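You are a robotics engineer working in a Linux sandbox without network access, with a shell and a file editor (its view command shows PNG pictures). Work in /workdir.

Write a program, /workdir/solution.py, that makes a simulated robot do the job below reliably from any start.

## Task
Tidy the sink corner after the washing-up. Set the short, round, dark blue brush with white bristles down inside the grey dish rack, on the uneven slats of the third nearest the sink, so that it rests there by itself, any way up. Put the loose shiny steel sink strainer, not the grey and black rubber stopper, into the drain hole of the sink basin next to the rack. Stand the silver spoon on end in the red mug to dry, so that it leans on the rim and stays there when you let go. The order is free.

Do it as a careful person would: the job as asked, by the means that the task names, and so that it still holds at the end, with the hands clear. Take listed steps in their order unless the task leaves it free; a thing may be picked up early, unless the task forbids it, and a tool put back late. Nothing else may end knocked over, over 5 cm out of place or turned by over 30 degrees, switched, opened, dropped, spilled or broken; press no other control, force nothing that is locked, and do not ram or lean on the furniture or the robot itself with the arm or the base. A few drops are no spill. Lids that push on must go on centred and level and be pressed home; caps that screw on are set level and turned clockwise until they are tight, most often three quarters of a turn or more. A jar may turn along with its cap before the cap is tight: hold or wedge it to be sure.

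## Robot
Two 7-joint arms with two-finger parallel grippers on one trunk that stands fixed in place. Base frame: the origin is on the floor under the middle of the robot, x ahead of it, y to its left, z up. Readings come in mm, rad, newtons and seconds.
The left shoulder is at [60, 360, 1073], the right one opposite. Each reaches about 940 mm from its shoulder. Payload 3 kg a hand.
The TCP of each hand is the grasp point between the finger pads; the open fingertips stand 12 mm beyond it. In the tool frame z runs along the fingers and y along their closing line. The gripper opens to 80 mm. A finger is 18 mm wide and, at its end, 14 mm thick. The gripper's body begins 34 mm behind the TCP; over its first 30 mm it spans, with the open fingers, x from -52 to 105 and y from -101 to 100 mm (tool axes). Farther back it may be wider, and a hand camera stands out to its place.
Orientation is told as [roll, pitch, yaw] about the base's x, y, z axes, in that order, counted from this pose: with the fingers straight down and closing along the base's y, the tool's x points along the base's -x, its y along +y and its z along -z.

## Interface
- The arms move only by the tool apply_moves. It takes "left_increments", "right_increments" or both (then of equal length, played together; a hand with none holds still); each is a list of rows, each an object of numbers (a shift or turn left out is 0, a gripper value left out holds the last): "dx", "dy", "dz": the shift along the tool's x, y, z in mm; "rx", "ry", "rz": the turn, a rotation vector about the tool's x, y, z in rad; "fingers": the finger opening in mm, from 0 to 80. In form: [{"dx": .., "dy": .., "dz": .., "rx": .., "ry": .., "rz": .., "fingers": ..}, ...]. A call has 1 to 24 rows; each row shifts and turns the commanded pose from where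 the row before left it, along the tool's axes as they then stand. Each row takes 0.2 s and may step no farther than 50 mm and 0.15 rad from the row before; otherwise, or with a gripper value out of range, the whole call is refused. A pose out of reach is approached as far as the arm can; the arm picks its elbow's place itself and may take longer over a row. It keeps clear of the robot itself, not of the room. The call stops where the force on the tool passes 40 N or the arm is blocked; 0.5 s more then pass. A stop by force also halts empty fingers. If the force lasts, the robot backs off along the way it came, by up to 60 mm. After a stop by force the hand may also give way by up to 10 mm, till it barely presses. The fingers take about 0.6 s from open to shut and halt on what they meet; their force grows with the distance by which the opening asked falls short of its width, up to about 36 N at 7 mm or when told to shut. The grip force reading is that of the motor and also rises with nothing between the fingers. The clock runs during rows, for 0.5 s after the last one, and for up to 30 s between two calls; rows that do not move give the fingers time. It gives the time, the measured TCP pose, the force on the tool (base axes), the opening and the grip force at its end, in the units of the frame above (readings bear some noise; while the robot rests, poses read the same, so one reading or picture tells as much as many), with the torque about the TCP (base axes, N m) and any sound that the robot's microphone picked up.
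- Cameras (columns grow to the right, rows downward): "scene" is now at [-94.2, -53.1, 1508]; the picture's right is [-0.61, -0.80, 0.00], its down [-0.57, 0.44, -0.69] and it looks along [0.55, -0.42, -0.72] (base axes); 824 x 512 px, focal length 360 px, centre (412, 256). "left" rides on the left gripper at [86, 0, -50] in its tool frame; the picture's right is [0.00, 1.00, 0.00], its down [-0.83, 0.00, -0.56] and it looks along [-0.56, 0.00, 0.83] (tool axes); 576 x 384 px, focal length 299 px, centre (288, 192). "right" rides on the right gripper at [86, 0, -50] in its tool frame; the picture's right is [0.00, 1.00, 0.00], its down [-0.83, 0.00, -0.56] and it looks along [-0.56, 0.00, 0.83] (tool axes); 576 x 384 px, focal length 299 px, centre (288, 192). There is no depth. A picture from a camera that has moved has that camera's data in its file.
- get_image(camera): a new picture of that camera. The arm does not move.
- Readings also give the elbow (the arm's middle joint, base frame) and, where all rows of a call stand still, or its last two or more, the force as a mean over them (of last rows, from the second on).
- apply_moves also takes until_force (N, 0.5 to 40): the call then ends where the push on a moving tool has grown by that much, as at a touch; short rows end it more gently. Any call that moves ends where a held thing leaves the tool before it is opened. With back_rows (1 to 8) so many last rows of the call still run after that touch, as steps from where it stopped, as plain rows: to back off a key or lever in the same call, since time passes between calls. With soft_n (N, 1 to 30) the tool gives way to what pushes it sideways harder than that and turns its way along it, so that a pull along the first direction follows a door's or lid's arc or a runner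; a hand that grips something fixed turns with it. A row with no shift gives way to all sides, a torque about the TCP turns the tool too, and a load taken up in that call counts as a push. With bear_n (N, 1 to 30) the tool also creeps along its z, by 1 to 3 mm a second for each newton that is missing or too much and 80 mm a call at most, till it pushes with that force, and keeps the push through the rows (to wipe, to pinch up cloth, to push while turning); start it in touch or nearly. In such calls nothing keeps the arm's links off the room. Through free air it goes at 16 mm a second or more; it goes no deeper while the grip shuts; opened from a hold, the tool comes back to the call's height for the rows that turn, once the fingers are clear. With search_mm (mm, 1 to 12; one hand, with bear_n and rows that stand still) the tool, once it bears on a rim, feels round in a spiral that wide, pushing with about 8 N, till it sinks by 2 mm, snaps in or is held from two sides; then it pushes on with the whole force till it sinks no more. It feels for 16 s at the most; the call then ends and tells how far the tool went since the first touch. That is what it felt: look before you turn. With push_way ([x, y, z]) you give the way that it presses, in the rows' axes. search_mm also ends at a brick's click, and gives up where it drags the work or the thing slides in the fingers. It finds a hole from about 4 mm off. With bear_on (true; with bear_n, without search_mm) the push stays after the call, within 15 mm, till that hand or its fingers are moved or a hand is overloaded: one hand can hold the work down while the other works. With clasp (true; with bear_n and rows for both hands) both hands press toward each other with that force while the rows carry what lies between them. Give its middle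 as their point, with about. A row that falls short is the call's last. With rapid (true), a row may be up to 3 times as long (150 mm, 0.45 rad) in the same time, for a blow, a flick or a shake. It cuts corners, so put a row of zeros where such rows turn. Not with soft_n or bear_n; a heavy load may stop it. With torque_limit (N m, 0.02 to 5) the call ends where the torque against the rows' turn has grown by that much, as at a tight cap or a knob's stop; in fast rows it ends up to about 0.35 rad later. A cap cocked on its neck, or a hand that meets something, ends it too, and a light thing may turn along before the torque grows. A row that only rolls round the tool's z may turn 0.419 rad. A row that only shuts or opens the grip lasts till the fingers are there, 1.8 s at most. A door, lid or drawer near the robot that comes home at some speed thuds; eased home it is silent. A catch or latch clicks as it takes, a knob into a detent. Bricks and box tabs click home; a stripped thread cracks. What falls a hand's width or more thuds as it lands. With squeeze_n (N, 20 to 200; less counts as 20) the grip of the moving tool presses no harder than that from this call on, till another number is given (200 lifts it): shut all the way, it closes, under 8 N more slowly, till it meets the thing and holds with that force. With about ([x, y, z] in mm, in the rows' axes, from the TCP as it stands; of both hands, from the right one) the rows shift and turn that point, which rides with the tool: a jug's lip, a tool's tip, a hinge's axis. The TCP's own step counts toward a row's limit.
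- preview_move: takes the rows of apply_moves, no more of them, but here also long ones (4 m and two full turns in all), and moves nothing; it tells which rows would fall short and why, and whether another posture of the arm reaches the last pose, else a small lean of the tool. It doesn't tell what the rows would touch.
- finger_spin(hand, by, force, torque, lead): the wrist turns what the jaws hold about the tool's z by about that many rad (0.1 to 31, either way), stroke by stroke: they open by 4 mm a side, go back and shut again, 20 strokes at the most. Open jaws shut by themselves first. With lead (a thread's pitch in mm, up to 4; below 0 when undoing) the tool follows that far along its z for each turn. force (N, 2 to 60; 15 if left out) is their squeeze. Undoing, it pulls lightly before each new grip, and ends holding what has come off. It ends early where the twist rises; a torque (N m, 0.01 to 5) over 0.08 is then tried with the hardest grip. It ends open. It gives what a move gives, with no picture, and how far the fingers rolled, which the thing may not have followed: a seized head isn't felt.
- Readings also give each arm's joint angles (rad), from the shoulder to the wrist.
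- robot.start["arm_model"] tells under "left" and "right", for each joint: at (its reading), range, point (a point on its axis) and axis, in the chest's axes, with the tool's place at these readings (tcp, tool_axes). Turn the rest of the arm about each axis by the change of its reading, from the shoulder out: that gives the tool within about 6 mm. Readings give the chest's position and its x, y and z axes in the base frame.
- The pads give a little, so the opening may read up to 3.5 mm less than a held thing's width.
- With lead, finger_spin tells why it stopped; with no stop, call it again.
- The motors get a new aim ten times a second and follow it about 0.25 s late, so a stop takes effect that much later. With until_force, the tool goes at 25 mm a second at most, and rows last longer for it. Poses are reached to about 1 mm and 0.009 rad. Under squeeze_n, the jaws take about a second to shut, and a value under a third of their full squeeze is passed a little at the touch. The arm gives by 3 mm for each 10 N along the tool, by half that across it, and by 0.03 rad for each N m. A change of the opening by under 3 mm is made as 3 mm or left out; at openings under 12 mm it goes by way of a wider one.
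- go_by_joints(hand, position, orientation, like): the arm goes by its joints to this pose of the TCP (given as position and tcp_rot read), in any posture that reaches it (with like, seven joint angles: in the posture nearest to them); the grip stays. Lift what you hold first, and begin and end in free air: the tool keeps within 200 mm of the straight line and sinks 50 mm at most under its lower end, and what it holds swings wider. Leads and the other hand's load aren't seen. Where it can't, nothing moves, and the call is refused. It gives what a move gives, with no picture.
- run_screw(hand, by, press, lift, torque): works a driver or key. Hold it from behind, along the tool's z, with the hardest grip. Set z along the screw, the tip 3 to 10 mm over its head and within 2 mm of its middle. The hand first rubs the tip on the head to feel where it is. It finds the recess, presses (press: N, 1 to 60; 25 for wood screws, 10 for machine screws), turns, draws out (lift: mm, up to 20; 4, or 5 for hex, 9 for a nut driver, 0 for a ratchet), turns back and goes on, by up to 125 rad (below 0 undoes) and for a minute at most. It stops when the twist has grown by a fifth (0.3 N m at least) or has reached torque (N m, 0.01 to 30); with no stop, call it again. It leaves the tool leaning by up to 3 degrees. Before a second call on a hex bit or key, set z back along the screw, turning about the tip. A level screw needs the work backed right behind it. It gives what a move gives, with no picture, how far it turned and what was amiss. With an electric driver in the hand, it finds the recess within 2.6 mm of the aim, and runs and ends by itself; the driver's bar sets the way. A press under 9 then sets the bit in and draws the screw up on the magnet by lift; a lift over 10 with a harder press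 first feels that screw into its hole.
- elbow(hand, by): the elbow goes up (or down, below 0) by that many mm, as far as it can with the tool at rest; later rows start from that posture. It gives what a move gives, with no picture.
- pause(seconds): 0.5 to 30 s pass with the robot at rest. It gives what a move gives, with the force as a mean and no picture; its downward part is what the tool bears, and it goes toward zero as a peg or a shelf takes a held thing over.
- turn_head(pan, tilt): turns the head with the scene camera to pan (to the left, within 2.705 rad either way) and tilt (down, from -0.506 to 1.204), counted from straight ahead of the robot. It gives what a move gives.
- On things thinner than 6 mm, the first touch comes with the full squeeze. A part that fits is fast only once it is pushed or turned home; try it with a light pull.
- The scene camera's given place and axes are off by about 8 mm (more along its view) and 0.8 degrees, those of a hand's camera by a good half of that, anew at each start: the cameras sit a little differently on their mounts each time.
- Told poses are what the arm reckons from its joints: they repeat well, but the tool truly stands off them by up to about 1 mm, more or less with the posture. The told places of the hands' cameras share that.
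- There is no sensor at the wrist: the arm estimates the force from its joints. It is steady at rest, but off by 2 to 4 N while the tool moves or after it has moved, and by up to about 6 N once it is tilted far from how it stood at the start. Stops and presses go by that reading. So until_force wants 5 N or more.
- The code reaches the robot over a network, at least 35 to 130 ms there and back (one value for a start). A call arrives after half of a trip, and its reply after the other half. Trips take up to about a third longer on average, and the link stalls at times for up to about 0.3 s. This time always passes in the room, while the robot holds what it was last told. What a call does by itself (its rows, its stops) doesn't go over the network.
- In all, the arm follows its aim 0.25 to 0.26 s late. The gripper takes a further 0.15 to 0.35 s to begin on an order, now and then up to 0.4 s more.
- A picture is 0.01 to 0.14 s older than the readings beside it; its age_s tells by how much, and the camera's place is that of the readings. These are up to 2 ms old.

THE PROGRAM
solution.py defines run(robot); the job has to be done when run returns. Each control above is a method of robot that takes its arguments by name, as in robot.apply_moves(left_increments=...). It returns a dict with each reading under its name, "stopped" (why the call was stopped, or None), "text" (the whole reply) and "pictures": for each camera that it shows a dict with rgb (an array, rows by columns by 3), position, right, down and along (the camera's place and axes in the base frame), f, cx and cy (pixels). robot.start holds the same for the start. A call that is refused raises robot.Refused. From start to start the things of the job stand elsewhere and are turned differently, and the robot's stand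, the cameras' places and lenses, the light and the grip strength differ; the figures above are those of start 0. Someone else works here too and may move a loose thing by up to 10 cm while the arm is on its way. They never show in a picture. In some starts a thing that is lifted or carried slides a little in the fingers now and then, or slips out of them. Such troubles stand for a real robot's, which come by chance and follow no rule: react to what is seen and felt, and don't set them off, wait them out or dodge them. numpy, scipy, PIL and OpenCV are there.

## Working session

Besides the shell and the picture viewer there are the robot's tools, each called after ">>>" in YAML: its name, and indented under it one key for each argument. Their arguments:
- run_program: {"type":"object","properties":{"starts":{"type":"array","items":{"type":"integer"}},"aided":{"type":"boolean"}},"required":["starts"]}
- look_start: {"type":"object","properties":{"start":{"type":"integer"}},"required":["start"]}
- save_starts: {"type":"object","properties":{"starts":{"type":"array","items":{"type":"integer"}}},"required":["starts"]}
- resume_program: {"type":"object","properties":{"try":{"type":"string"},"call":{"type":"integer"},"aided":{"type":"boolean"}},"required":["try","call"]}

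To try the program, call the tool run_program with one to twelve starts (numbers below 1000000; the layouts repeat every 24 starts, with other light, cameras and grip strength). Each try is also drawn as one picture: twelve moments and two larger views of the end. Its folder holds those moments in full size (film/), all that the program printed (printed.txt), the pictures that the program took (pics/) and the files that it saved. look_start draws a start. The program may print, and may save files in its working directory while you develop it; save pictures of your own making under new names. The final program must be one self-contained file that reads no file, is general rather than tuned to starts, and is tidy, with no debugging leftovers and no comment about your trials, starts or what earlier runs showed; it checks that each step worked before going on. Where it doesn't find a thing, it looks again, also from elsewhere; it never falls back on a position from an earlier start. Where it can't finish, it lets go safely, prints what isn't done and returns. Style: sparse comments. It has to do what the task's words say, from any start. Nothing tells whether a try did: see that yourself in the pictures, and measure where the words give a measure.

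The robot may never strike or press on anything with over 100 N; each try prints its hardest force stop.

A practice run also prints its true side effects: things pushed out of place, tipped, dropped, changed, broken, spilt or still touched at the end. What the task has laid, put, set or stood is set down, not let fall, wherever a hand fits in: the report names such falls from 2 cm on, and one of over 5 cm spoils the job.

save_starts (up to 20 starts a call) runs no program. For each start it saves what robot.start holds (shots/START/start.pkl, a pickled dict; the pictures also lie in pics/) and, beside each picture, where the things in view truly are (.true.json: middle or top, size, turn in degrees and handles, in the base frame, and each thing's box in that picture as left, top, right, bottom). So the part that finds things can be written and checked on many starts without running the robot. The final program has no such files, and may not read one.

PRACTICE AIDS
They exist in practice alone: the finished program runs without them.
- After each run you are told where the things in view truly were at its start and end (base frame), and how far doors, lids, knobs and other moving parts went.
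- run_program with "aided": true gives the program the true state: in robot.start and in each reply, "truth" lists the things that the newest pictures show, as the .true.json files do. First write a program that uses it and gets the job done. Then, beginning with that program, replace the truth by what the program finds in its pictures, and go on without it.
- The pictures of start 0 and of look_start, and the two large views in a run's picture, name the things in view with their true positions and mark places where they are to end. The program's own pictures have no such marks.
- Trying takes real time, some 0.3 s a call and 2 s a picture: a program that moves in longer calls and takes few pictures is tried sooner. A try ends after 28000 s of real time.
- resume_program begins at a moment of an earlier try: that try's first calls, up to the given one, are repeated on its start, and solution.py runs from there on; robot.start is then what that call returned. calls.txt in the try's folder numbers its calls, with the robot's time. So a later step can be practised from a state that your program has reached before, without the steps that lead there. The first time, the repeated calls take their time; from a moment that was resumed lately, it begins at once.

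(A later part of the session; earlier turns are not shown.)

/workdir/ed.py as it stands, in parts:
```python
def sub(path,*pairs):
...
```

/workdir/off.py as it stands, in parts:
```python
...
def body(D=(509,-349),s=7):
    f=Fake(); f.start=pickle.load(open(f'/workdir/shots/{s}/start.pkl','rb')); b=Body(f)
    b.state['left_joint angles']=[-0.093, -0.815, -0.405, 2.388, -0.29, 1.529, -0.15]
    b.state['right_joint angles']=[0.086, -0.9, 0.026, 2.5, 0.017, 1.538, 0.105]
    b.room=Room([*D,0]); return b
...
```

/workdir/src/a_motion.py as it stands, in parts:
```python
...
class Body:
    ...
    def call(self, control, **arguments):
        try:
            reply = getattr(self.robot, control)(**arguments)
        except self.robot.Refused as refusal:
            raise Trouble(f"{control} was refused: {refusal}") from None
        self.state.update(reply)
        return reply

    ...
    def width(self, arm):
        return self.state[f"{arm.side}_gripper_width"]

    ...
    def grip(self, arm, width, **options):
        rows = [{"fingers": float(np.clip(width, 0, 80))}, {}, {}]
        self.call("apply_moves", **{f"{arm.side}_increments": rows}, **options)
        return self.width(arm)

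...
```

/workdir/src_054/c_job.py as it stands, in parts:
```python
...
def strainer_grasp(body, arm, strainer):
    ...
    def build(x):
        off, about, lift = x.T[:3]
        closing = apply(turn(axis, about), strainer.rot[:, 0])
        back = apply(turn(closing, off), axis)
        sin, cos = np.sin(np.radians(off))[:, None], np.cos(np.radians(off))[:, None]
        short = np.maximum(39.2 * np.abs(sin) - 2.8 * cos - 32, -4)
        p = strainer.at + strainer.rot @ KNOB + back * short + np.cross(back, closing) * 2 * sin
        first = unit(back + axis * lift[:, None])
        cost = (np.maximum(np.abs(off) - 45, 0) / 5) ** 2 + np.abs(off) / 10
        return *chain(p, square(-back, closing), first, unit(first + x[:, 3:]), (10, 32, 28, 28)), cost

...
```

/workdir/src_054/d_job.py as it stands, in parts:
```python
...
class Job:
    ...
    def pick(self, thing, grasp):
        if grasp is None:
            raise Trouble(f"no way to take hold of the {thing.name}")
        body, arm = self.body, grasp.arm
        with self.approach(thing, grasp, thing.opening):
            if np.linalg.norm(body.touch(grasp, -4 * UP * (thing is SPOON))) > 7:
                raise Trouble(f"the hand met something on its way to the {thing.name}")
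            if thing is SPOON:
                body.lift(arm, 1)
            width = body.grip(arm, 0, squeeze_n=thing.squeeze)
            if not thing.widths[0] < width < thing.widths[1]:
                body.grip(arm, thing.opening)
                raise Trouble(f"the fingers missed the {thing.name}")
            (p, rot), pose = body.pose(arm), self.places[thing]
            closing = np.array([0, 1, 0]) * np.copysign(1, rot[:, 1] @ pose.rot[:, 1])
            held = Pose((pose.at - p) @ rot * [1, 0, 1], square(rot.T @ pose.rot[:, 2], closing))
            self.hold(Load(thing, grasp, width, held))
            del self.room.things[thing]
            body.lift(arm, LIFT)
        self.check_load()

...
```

```bash
cd /workdir && sed -n 330,520p src/a_motion.py
```

```text
        plans = []
        while len(plans) < 3 and not any(plan and plan.cost < 25 for plan in plans):
            plans.append(self.evolve(*problem, **options))
        return min(filter(None, plans), key=lambda plan: plan.cost, default=None)

    def evolve(self, arm, bounds, build, width, ignore=(), margin=12.0, touch=0.0, effort=5, stay=0.6,
               sights=()):
        """Search build's parameters and the arm's posture for the best chain of poses.

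        build(x) gives positions, rotations and a cost; the chain runs from the pose that
        matters out into free air. touch is how much nearer than the hand the fingers may come;
        sights are lines of sight that the arm should stay out of.
        """
        low, high = np.array(bounds, float).T
        here = self.joints(arm)
        x = rng.uniform(low, high, (700, len(low)))
        q, best = None, None
        for step in range(effort):
            p, rot, cost = build(x)
            if q is None:
                q = arm.postures(p[:, 0])
                q[::3] = here
            q, ok = arm.solve(p[:, 0], rot[:, 0], q, 8 if step else 18)
            keep = np.flatnonzero(ok & np.isfinite(cost))
            if not len(keep):
                return best
            x, q, p, rot, cost = x[keep], q[keep], p[keep], rot[keep], cost[keep]
            outer, least, links = q, np.inf, np.inf
            for k in range(p.shape[1]):
                if k:
                    before = outer
                    outer, ok = arm.solve(p[:, k], rot[:, k], outer, 3)
                    cost = cost + 500 * ~ok + 60 * np.maximum(np.abs(outer - before).max(1) - 0.35, 0)
                last = k == p.shape[1] - 1
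                gaps, centres = self.gaps(arm, outer, width, () if last else ignore, loaded=last)
                if not last:
                    gaps[:, FINGERS] += touch
                gap = gaps.min(1)
                least, links = np.minimum(least, gap), np.minimum(links, gaps[:, :N_LINKS].min(1))
                cost = cost + arm.strain(outer) / p.shape[1] + arm.awkwardness(outer)
            cost = cost + 20 * np.maximum(1 - least / margin, 0) ** 2 + 0.3 * np.maximum(25 - gap, 0)
            cost = cost + (np.maximum(30 - links, 0) / 6) ** 2
            for sight in sights:
                cost = cost + 0.1 * np.maximum(-rod_gap(np.moveaxis(centres, -1, 0), *sight, 110).min(1), 0)
            cost = cost + stay * np.linalg.norm((outer - here) * [1, 1, 1, 1, 1, 1, 0.5], axis=1)
            order = np.argsort(cost)[:24]
            i = order[0]
            if least[i] > 0 and cost[i] < 300 and (best is None or cost[i] < best.cost):
                best = Plan(arm, x[i], list(zip(p[i], rot[i])), outer[i], cost[i], least[i])
            parents = order[(rng.random(220) ** 2 * len(order)).astype(int)]
            spread = 0.72 ** step * rng.random((220, 1))
            x = np.clip(x[parents] + rng.normal(size=(220, len(low))) * (high - low) * 0.2 * spread, low, high)
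            q = np.clip(q[parents] + rng.normal(size=(220, 7)) * 0.5 * spread, arm.low, arm.high)
        return best

    def hazard(self, arm, q):
        """How badly each posture crowds the room or lifts a load high or near the edge; also its least gap."""
        gaps, centres = self.gaps(arm, q, self.width(arm))
        cost = (np.maximum(38 - gaps, 0) ** 2).sum(1) / 100 + np.maximum(15 - gaps, 0).sum(1) * 3 + arm.strain(q)
        if len(arm.load):
            load = centres[:, FINGERS.stop:]
            cost += np.maximum((load[..., 2] - arm.load[:, 3]).min(1) - COUNTER_Z - 30, 0) / 12
            cost += np.maximum(110 - self.room.over_top(load.mean(1)), 0) ** 2 / 200
        return cost, gaps.min(1)

    def vet(self, arm, path):
        """Check a path in steps too short for anything to fit between them."""
        along = np.r_[0, np.cumsum(np.linalg.norm(np.diff(path, axis=0) * JOINT_SWEEP, axis=1) + 1e-9)]
        stops = np.linspace(0, along[-1], int(along[-1] / 0.025) + 2)
        path = np.stack([np.interp(stops, along, joint) for joint in path.T], 1)
        hazard, gaps = self.hazard(arm, path)
        return Route(path, gaps, along[-1] * (hazard.mean() + along[-1]))

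    def route(self, arm, goal):
        """A smooth, short and safe path through the joints' space."""
        t, orders = np.linspace(0, 1, 41)[:, None], np.arange(1, 7)
        straight = self.joints(arm) * (1 - t) + goal * t
        waves = np.sin(np.pi * t * orders) / orders
        nudges = np.vstack([np.zeros(7), 0.004 * np.eye(7)])

        def rate(bends):
            path = straight + waves @ bends.reshape(-1, 7)
            probes = (path[1:] + path[:-1])[:, None] / 2 + nudges
            hazard = self.hazard(arm, probes.reshape(-1, 7))[0].reshape(-1, 8)
            steps = np.diff(path, axis=0) * JOINT_SWEEP
            length, here = np.linalg.norm(steps, axis=1, keepdims=True) + 1e-6, hazard[:, :1]
            slope = (waves[1:] + waves[:-1]).T @ ((hazard[:, 1:] - here) / 0.008 * length)
            slope += np.diff(waves, axis=0).T @ (steps * JOINT_SWEEP * (here / length + 80))
            return (here * length + 40 * length ** 2).sum(), slope.ravel()

        best = self.vet(arm, straight)
        wanted = min(20, best.gaps[0] - 4, best.gaps[-1] - 4)
        if best.gaps.min() > wanted + 15 and not len(arm.load):
            return best
        for trial, wide in enumerate(np.linspace(0, 1.2, 12)):
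            pool = rng.normal(size=(40, 6, 7)) * wide * rng.random((40, 1, 1)) / orders[:, None] ** 2
            rough = self.hazard(arm, (straight + waves @ pool)[:, ::2].reshape(-1, 7))[0].reshape(40, -1).sum(1)
            found = minimize(rate, pool[rough.argmin()].ravel(), jac=True, method="L-BFGS-B", options={"maxfun": 45})
            bent = self.vet(arm, np.clip(straight + waves @ found.x.reshape(-1, 7), arm.low, arm.high))
            best = min(best, bent, key=lambda route: route.cost + 20 * max(wanted - route.gaps.min(), 0))
            if best.gaps.min() > wanted and (trial > 2 or not len(arm.load)):
                break
        if best.gaps.min() < min(8, wanted):
            raise Trouble(f"no clear way for the {arm.side} arm")
        return best

    def hop(self, arm, q):
        p, rot = arm.tool(q)
        rpy = Rotation.from_matrix(rot @ TOOL_DOWN).as_euler("xyz")
        return self.call("go_by_joints", hand=arm.side, position=p.tolist(), orientation=rpy.tolist(),
                         like=q.tolist())["stopped"]

    def stages(self, arm, goal):
        """The fewest postures of a route with safe hops between them; hops are short where room is scarce."""
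        path, gaps, _ = self.route(arm, goal)
        last = 0
        for k in range(2, len(path)):
            room = np.minimum(gaps[last:k + 1], 110)
            chord = self.hazard(arm, np.linspace(path[last], path[k], len(room)))[1]
            long = np.linalg.norm((path[k] - path[last]) * JOINT_SWEEP) ** 2 > max(room.min(), 8) / 150
            if long or (chord < np.minimum(0.85 * room - 1, 45)).any():
                last = k - 1
                yield path[last]
        yield goal

    def travel(self, arm, goal):
        """Go to a posture through free air; draw back from anything in the way."""
        for q in list(self.stages(arm, goal)):
            before = self.joints(arm)
            stopped = self.hop(arm, q)
            if stopped:
                if not len(arm.load) or self.width(arm) > 1:
                    self.hop(arm, before)
                raise Trouble(stopped)

    def move(self, arm, poses, steps, **options):
        """Straight moves through the poses, by so many mm a row; with until_force, a touch ends them."""
        p, rot = self.pose(arm)
        rows = []
        for (goal, goal_rot), step in zip(poses, np.broadcast_to(steps, len(poses))):
            spin = Rotation.from_matrix(rot.T @ goal_rot).as_rotvec()
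            n = int(max(np.linalg.norm(goal - p) / step, np.linalg.norm(spin) / min(step / 250, 0.14))) + 1
            for _ in range(n):
                rows.append(dict(zip(("dx", "dy", "dz", "rx", "ry", "rz"),
                                     (np.r_[rot.T @ (goal - p), spin] / n).tolist())))
                rot = rot @ Rotation.from_rotvec(spin / n).as_matrix()
            p = goal
        for part in np.array_split(rows, len(rows) // 24 + 1) if rows else ():
            reply = self.call("apply_moves", **{f"{arm.side}_increments": list(part)}, **options)
            if reply["stopped"]:
                if "until_force" in options:
                    return
                raise Trouble(reply["stopped"])

    def touch(self, plan, beyond):
        """Gently in along a plan's chain and that far beyond its end, up to a touch; gives the way left to the end."""
        p, rot = plan.poses[0]
        self.move(plan.arm, [plan.poses[1], (p + beyond, rot)], (4, 2), until_force=6)
        return self.pose(plan.arm)[0] - p

    def lift(self, arm, by):
        p, rot = self.pose(arm)
        self.move(arm, [(p + by * UP, rot)], 10)

    def grip(self, arm, width, **options):
        rows = [{"fingers": float(np.clip(width, 0, 80))}, {}, {}]
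        self.call("apply_moves", **{f"{arm.side}_increments": rows}, **options)
        return self.width(arm)

    @contextlib.contextmanager
    def close_in(self, plan, way_out=None):
        """Go to the free end of a plan's chain; whatever happens, come back out along that many of its poses."""
        self.travel(plan.arm, plan.q)
        try:
            yield
        finally:
            inmost = plan.poses[0][0]
            for _ in range(3):
                out = np.linalg.norm(self.pose(plan.arm)[0] - inmost) + 3
                rest = [pose for pose in plan.poses[:way_out] if np.linalg.norm(pose[0] - inmost) > out]
                with contextlib.suppress(Trouble):
                    self.move(plan.arm, rest, 15)
```

```bash
cd /workdir && grep -n "def call" -B22 -A24 src/a_motion.py; sed -n 460,560p src/d_job.py; grep -n "KNOB\b" src/*.py; grep -n "STRAINER = " -A4 src/things.py; grep -n "STRAINER_SHAPE = " -B3 -A12 src/things.py
```

```text
269-        q = rng.uniform([-0.5, -0.9, -1.5, 1.0, -1.2, 0.3, -3.2], [0.5, 1.1, 1.5, 2.7, 1.2, 2.0, 1.7], (n, 7))
270-        way = p - self.shoulder
271-        q[:, 0] += np.arctan2(way[:, 1], way[:, 0]) * np.sign(self.axes[0, 2]) - 0.7 * q[:, 2]
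272-        return np.clip(q, self.low, self.high)
273-
274-
275-Plan = namedtuple("Plan", "arm x poses q cost gap")
276-Route = namedtuple("Route", "path gaps cost")
277-JOINT_SWEEP = np.array([1, 1, 1, 1, 0.6, 0.6, 0.4])
278-N_LINKS = len(FOREARM_BALLS) + 5
279-FINGERS = slice(N_LINKS + len(HAND_BALLS), N_LINKS + len(HAND_BALLS) + 2 * len(FINGER_BALLS))
280-
281-
282-class Body:
283-    """Plans and makes the robot's moves."""
284-
285-    def __init__(self, robot):
286-        self.robot = robot
287-        self.state = dict(robot.start)
288-        self.arms = {side: Arm(robot.start, side) for side in ("right", "left")}
289-        self.room = None
290-
291:    def call(self, control, **arguments):
292-        try:
293-            reply = getattr(self.robot, control)(**arguments)
294-        except self.robot.Refused as refusal:
295-            raise Trouble(f"{control} was refused: {refusal}") from None
296-        self.state.update(reply)
297-        return reply
298-
299-    def joints(self, arm):
300-        return np.array(self.state[f"{arm.side}_joint angles"])
301-
302-    def width(self, arm):
303-        return self.state[f"{arm.side}_gripper_width"]
304-
305-    def pose(self, arm):
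306-        rot = Rotation.from_euler("xyz", self.state[f"{arm.side}_tcp_rot"]).as_matrix() @ TOOL_DOWN
307-        return np.array(self.state[f"{arm.side}_position"]), rot
308-
309-    def other(self, arm):
310-        return self.arms["left" if arm.side == "right" else "right"]
311-
312-    def gaps(self, arm, q, width, ignore=(), loaded=True):
313-        """Free room round each of the arm's balls, and their centres."""
314-        centres, radii = arm.balls(q, width, loaded)
315-        gaps = self.room.gap(centres, ignore) - radii
        self.slides += 1
        with self.approach(SPOON, plan, 0):
            offset = body.touch(plan, -9 * UP)
            if np.linalg.norm(offset) > 14 or offset[2] < -6:
                raise Trouble("the fingertips missed the bowl of the spoon")
            start, before = body.pose(plan.arm)
            body.move(plan.arm, [(point + offset, rot) for point, rot in stroke], 12, bear_n=6)
            end, after = body.pose(plan.arm)
            self.note(SPOON, Pose(end + after @ before.T @ (spoon.at - start), after @ before.T @ spoon.rot))
            body.lift(plan.arm, 100)
        return True

    def mug_seen_by_head(self, picture):
        places = spread_out(self.places[MUG].at - UP * MUG.rests[0][0], 132, 6)
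        return search(MUG.shape, [picture], *MUG.resting(places), MUG.play, 5, 1.5, 3)[0]

    def aim_head_at_mug(self):
        """Turn the head to the mug and line its camera up with the hand's measure."""
        mug = self.places[MUG]
        self.eyes.mounts.pop("scene", None)
        picture = self.eyes.glance(mug.at)
        error = mug.at - self.mug_seen_by_head(picture).at
        if np.linalg.norm(error) > 40:
            raise Trouble("the mug is not where it was")
        self.eyes.mounts["scene"] = np.r_[error @ picture.told, 0, 0, 0]

    def mug_moved(self, by=8):
        mug, fit = self.places[MUG], self.mug_seen_by_head(self.eyes.picture("scene"))
        moved = fit.score > 1.3 * MUG.sure and np.linalg.norm(flat(fit.at - mug.at)) > by
        if moved:
            self.note(MUG, Pose(flat(fit.at) + UP * mug.at[2], mug.rot))
        return moved

    def attempt(self, step):
        """Repeat a step till it is seen to be done."""
        patience = 10
        while patience > 0:
            try:
                self.check_grip()
                if step():
                    return True
                patience -= 1
            except MISHAPS as trouble:
                print(f"{step.__name__}: {trouble}")
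                patience -= 5 if isinstance(trouble, NotFound) else 1
        if self.load:
            with contextlib.suppress(Trouble):
                self.set_aside(None)
        return False


def run(robot):
    job = Job(robot)
    left = {job.brush: "the brush is not in the rack", job.strainer: "the strainer is not in the drain",
            job.spoon: "the spoon is not in the mug"}
    try:
        job.survey()
        for step in list(left):
            if not job.load and job.attempt(step):
                del left[step]
        job.park()
    except MISHAPS as trouble:
        print(trouble)
    print("Not done: " + "; ".join(left.values()) + "." if left else "Done.")
src/c_job.py:64:        p = strainer.at + strainer.rot @ KNOB + back * short + np.cross(back, closing) * 2 * sin
src/things.py:66:KNOB = np.array([0.0, 0.0, 23.5])
107:STRAINER = Thing("strainer", STRAINER_SHAPE, 0.28, (5, 5, 5, 10, 10, 0),
108-                 [(23, 0, 45, 24), (9, 0, 17, 40), (27, 0, 162, 40), (29, 0, 180, 360)],
109-                 [((0, 0, 8), UP, 40, 15), ((0, 0, 0), UP, 8, 28)], [(0, 0, 8, 41), (0, 0, -22, 8)],
110-                 24, (1, 19), 40, STRAINER_SHAPE, loose=(4, 1, 4, 1.5, 16, 0), tip=(0, 0, -28), slack=5)
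111-SPOON = Thing("spoon", SPOON_SHAPE, 0.4, (5, 5, 0.7, 8, 1.5, 4),
23-     (27, -41, 0, BLUE), (29.3, -38, 0, BLUE), (29.3, -32, 0.7, -LIGHT), (24, -17, 0, -LIGHT),
24-     (22.5, -10, 0, -LIGHT), (23, -4, 0.7, LIGHT), (27, -2.5, 0, LIGHT), (29.5, 3, 0, LIGHT),
25-     (29.5, 10, 0, LIGHT), (27, 15, 0.7), (22, 16.5, 0), (0, 17, 0)], 3.5, 0.6)
26:STRAINER_SHAPE = Turned(
27-    [(0, -28.5, 0), (3, -28.5, 0), (3, -7, 0, -LIGHT), (14, -6.3, 0, -LIGHT), (21, -3.5, 0, -LIGHT),
28-     (24, -1, 0.8), (23, 0.5, 0), (33, 3.5, 0), (36.8, 6.5, 0), (37.6, 10, 0), (38, 19.5, 0), (39.2, 20.7, 1),
29-     (37, 21.2, 0.6), (36.4, 8.8, 0.8), (24, 2, 0), (2.5, 1, 0), (2.5, 19.3, 0), (6.5, 20.5, 0),
30-     (7.9, 23.5, 2.5), (6, 26.5, 0), (0, 28, 0)], 3.5, 0.1)
31-STOPPER_SHAPE = Turned(
32-    [(0, -19, 0), (38, -19, 0), (38, -9, 0), (42, -7.5, 0.5), (42, -3, 1, LIGHT), (33, 6, 1, -LIGHT),
33-     (29, 12, 0, -LIGHT), (22, 15, 0.5), (20, 17.5, 0.3, -LIGHT), (13, 16, 1), (13, 7, 0), (0, 7, 0)], 4, 0.5)
34-MUG_SHAPE = Turned(
35-    [(0, -47, 0), (33, -47, 0.5, RED), (37.5, -41, 0, RED), (39, -20, 0, RED), (39.3, 46, 0), (39, 47.5, 1),
36-     (36, 47.5, 0.6, -RED), (33.5, -40, 0.4), (0, -40, 0)], 5, 0.7)
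37-HANDLE_SHAPE = Outline(
38-    [trace([(42, y, 33), (60, y, 36), (73, y, 22)], 5) for y in (-7, 7)],
```

```bash
cd /workdir && ls runs | tail -20; grep -n -i "stop" runs/055_start1052/calls.txt | head -20; cat runs/055_start1052/printed.txt; wc -l runs/055_start1052/calls.txt; cat probe.py | head -60
```

```text
054_start1040
054_start1041
054_start1042
054_start1043
055_start1044
055_start1045
055_start1046
055_start1047
055_start1048
055_start1049
055_start1050
055_start1051
055_start1052
055_start1053
055_start1054
055_start1055
056_start1052
057_start1052
058_start1052
059_start1052
strainer: no way to set the strainer down
Done.
243 runs/055_start1052/calls.txt
import pickle
def run(robot):
    s=robot.start
    print('\n'.join(l for l in s['text'].splitlines() if not l.startswith(('left','chest'))))
    pickle.dump({k:v for k,v in s.items() if k!='pictures'},open('probe.pkl','wb'))
    robot.get_image(camera='right')
```

```bash
cd /workdir && for r in 056 057 058 059; do echo == $r; cat runs/${r}_start1052/printed.txt | head -30; tail -5 runs/${r}_start1052/calls.txt; done; sed -n 120,160p runs/055_start1052/calls.txt | cut -c1-200
```

```text
== 056
t: 197.3
right_position: [509.9, -341.9, 773.5]
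right_tcp_rot: [-0.278, -0.251, -0.995]
right_wrist_force: [1.1, -0.6, 5.0]
right_torque: [0.02, 0.18, -0.06]
right_gripper_width: 23.7
right_gripper_force: 0.1
right_joint angles: [-0.187, 0.436, 0.267, 2.375, -0.826, 0.653, 1.836]
right_elbow: [266.0, -376.9, 1325.8]
right joints allow a turn about the tool's z of: [1.571, -5.76]
head pan, tilt: [0.208, 0.871]
118 192.9 s get_image
119 194.3 s apply_moves
120 194.4 s get_image
121 197.3 s apply_moves
122 197.3 s get_image
== 057
t: 198.3
right_position: [509.8, -342.4, 774.0]
right_tcp_rot: [-0.281, -0.255, -0.993]
right_wrist_force: [3.0, 0.7, 0.3]
right_mean force: [1.21, -1.01, 4.68]
right_torque: [-0.25, 0.42, -0.2]
right_gripper_width: 18.4
right_gripper_force: 0.0
right_joint angles: [-0.185, 0.435, 0.267, 2.374, -0.826, 0.656, 1.834]
right_elbow: [266.0, -376.1, 1325.9]
right joints allow a turn about the tool's z of: [1.571, -5.76]
head pan, tilt: [0.208, 0.871]
stops so far: 1, the hardest at 40 N
stopped in row 1 (right hand): the force on the tool passed its limit at 40 N (the readings are from after the stop); the commanded pose is now the measured one
119 194.3 s apply_moves
120 194.4 s get_image
121 197.3 s apply_moves
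122 198.3 s apply_moves
123 198.3 s get_image
== 058
198.3 [510.1, -342.2, 774.1] [3.0, 0.7, 0.3] 18.4 0.0 stopped in row 1 (right hand): the force on the tool passed its limit at 40 N (the readings are from after the stop); the commanded pose is now the measured one
199.8 [509.6, -342.2, 774.0] [2.6, 0.9, -0.5] 15.0 33.2 None
200.8 [511.0, -338.4, 784.8] [2.0, 0.8, 0.8] 15.0 32.4 None
120 194.4 s get_image
121 197.3 s apply_moves
122 198.3 s apply_moves
123 199.8 s apply_moves
124 200.8 s apply_moves
== 059
198.0 [509.7, -342.0, 774.2] [1.5, -2.5, 3.1] 23.7 0.0 None
199.6 [509.8, -341.9, 775.3] [0.9, -0.9, 0.0] 15.0 32.9 None
200.7 [509.8, -341.9, 775.3] [0.9, -0.7, 0.1] 15.0 32.4 None
201.6 [510.6, -337.3, 785.7] [0.9, -1.6, 0.4] 15.0 33.5 None
121 197.3 s apply_moves
122 198.0 s apply_moves
123 199.6 s apply_moves
124 200.7 s apply_moves
125 201.6 s apply_moves
120 194.4 s get_image
121 197.3 s apply_moves
122 198.3 s apply_moves
123 199.2 s apply_moves
124 201.0 s apply_moves
125 201.0 s get_image
126 205.8 s go_by_joints
127 206.6 s go_by_joints
128 206.7 s get_image
129 211.7 s go_by_joints
130 213.1 s go_by_joints
131 214.4 s apply_moves
132 216.0 s apply_moves
133 217.3 s apply_moves
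134 218.9 s apply_moves
135 221.2 s apply_moves
136 224.3 s go_by_joints
137 226.3 s go_by_joints
138 227.2 s go_by_joints
139 227.2 s get_image
140 229.4 s go_by_joints
141 230.7 s go_by_joints
142 232.1 s go_by_joints
143 233.4 s go_by_joints
144 234.5 s go_by_joints
145 235.4 s go_by_joints
146 235.4 s get_image
147 241.2 s apply_moves
148 242.6 s go_by_joints
149 243.6 s go_by_joints
150 244.7 s go_by_joints
151 244.8 s get_image
152 246.2 s apply_moves
153 246.3 s get_image
154 249.4 s apply_moves
155 250.9 s apply_moves
156 251.8 s apply_moves
157 253.6 s apply_moves
158 253.6 s get_image
159 257.5 s go_by_joints
160 258.3 s go_by_joints
```

```bash
cd /workdir && cat > /tmp/e1.py <<'EOF'
from ed import sub
sub('src/a_motion.py', ('''    def grip(self, arm, width, **options):
        rows = [{"fingers": float(np.clip(width, 0, 80))}, {}, {}]
        self.call("apply_moves", **{f"{arm.side}_increments": rows}, **options)
        return self.width(arm)
''', '''    def grip(self, arm, width, **options):
        """Move the fingers, once more if a stop has halted them; gives the opening."""
        rows = [{"fingers": float(np.clip(width, 0, 80))}, {}, {}]
        for _ in range(2):
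            if not self.call("apply_moves", **{f"{arm.side}_increments": rows}, **options)["stopped"]:
                break
        return self.width(arm)
'''))
sub('src/c_job.py', ('2.8 * cos - 32, -4)', '2.8 * cos - 32, -2)'))
sub('src/d_job.py', ('            if not thing.widths[0] < width < thing.widths[1]:\n', '            if body.state["stopped"] or not thing.widths[0] < width < thing.widths[1]:\n'))
EOF
PYTHONPATH=/workdir python /tmp/e1.py && python build.py && python unused.py; diff solution_054.py solution.py
```

```text
[] 1752
local unused seen eye
local unused seen alike
494a495
>         """Move the fingers, once more if a stop has halted them; gives the opening."""
496c497,499
<         self.call("apply_moves", **{f"{arm.side}_increments": rows}, **options)
---
>         for _ in range(2):
>             if not self.call("apply_moves", **{f"{arm.side}_increments": rows}, **options)["stopped"]:
>                 break
1079c1082
<         short = np.maximum(39.2 * np.abs(sin) - 2.8 * cos - 32, -4)
---
>         short = np.maximum(39.2 * np.abs(sin) - 2.8 * cos - 32, -2)
1544c1547
<             if not thing.widths[0] < width < thing.widths[1]:
---
>             if body.state["stopped"] or not thing.widths[0] < width < thing.widths[1]:
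```

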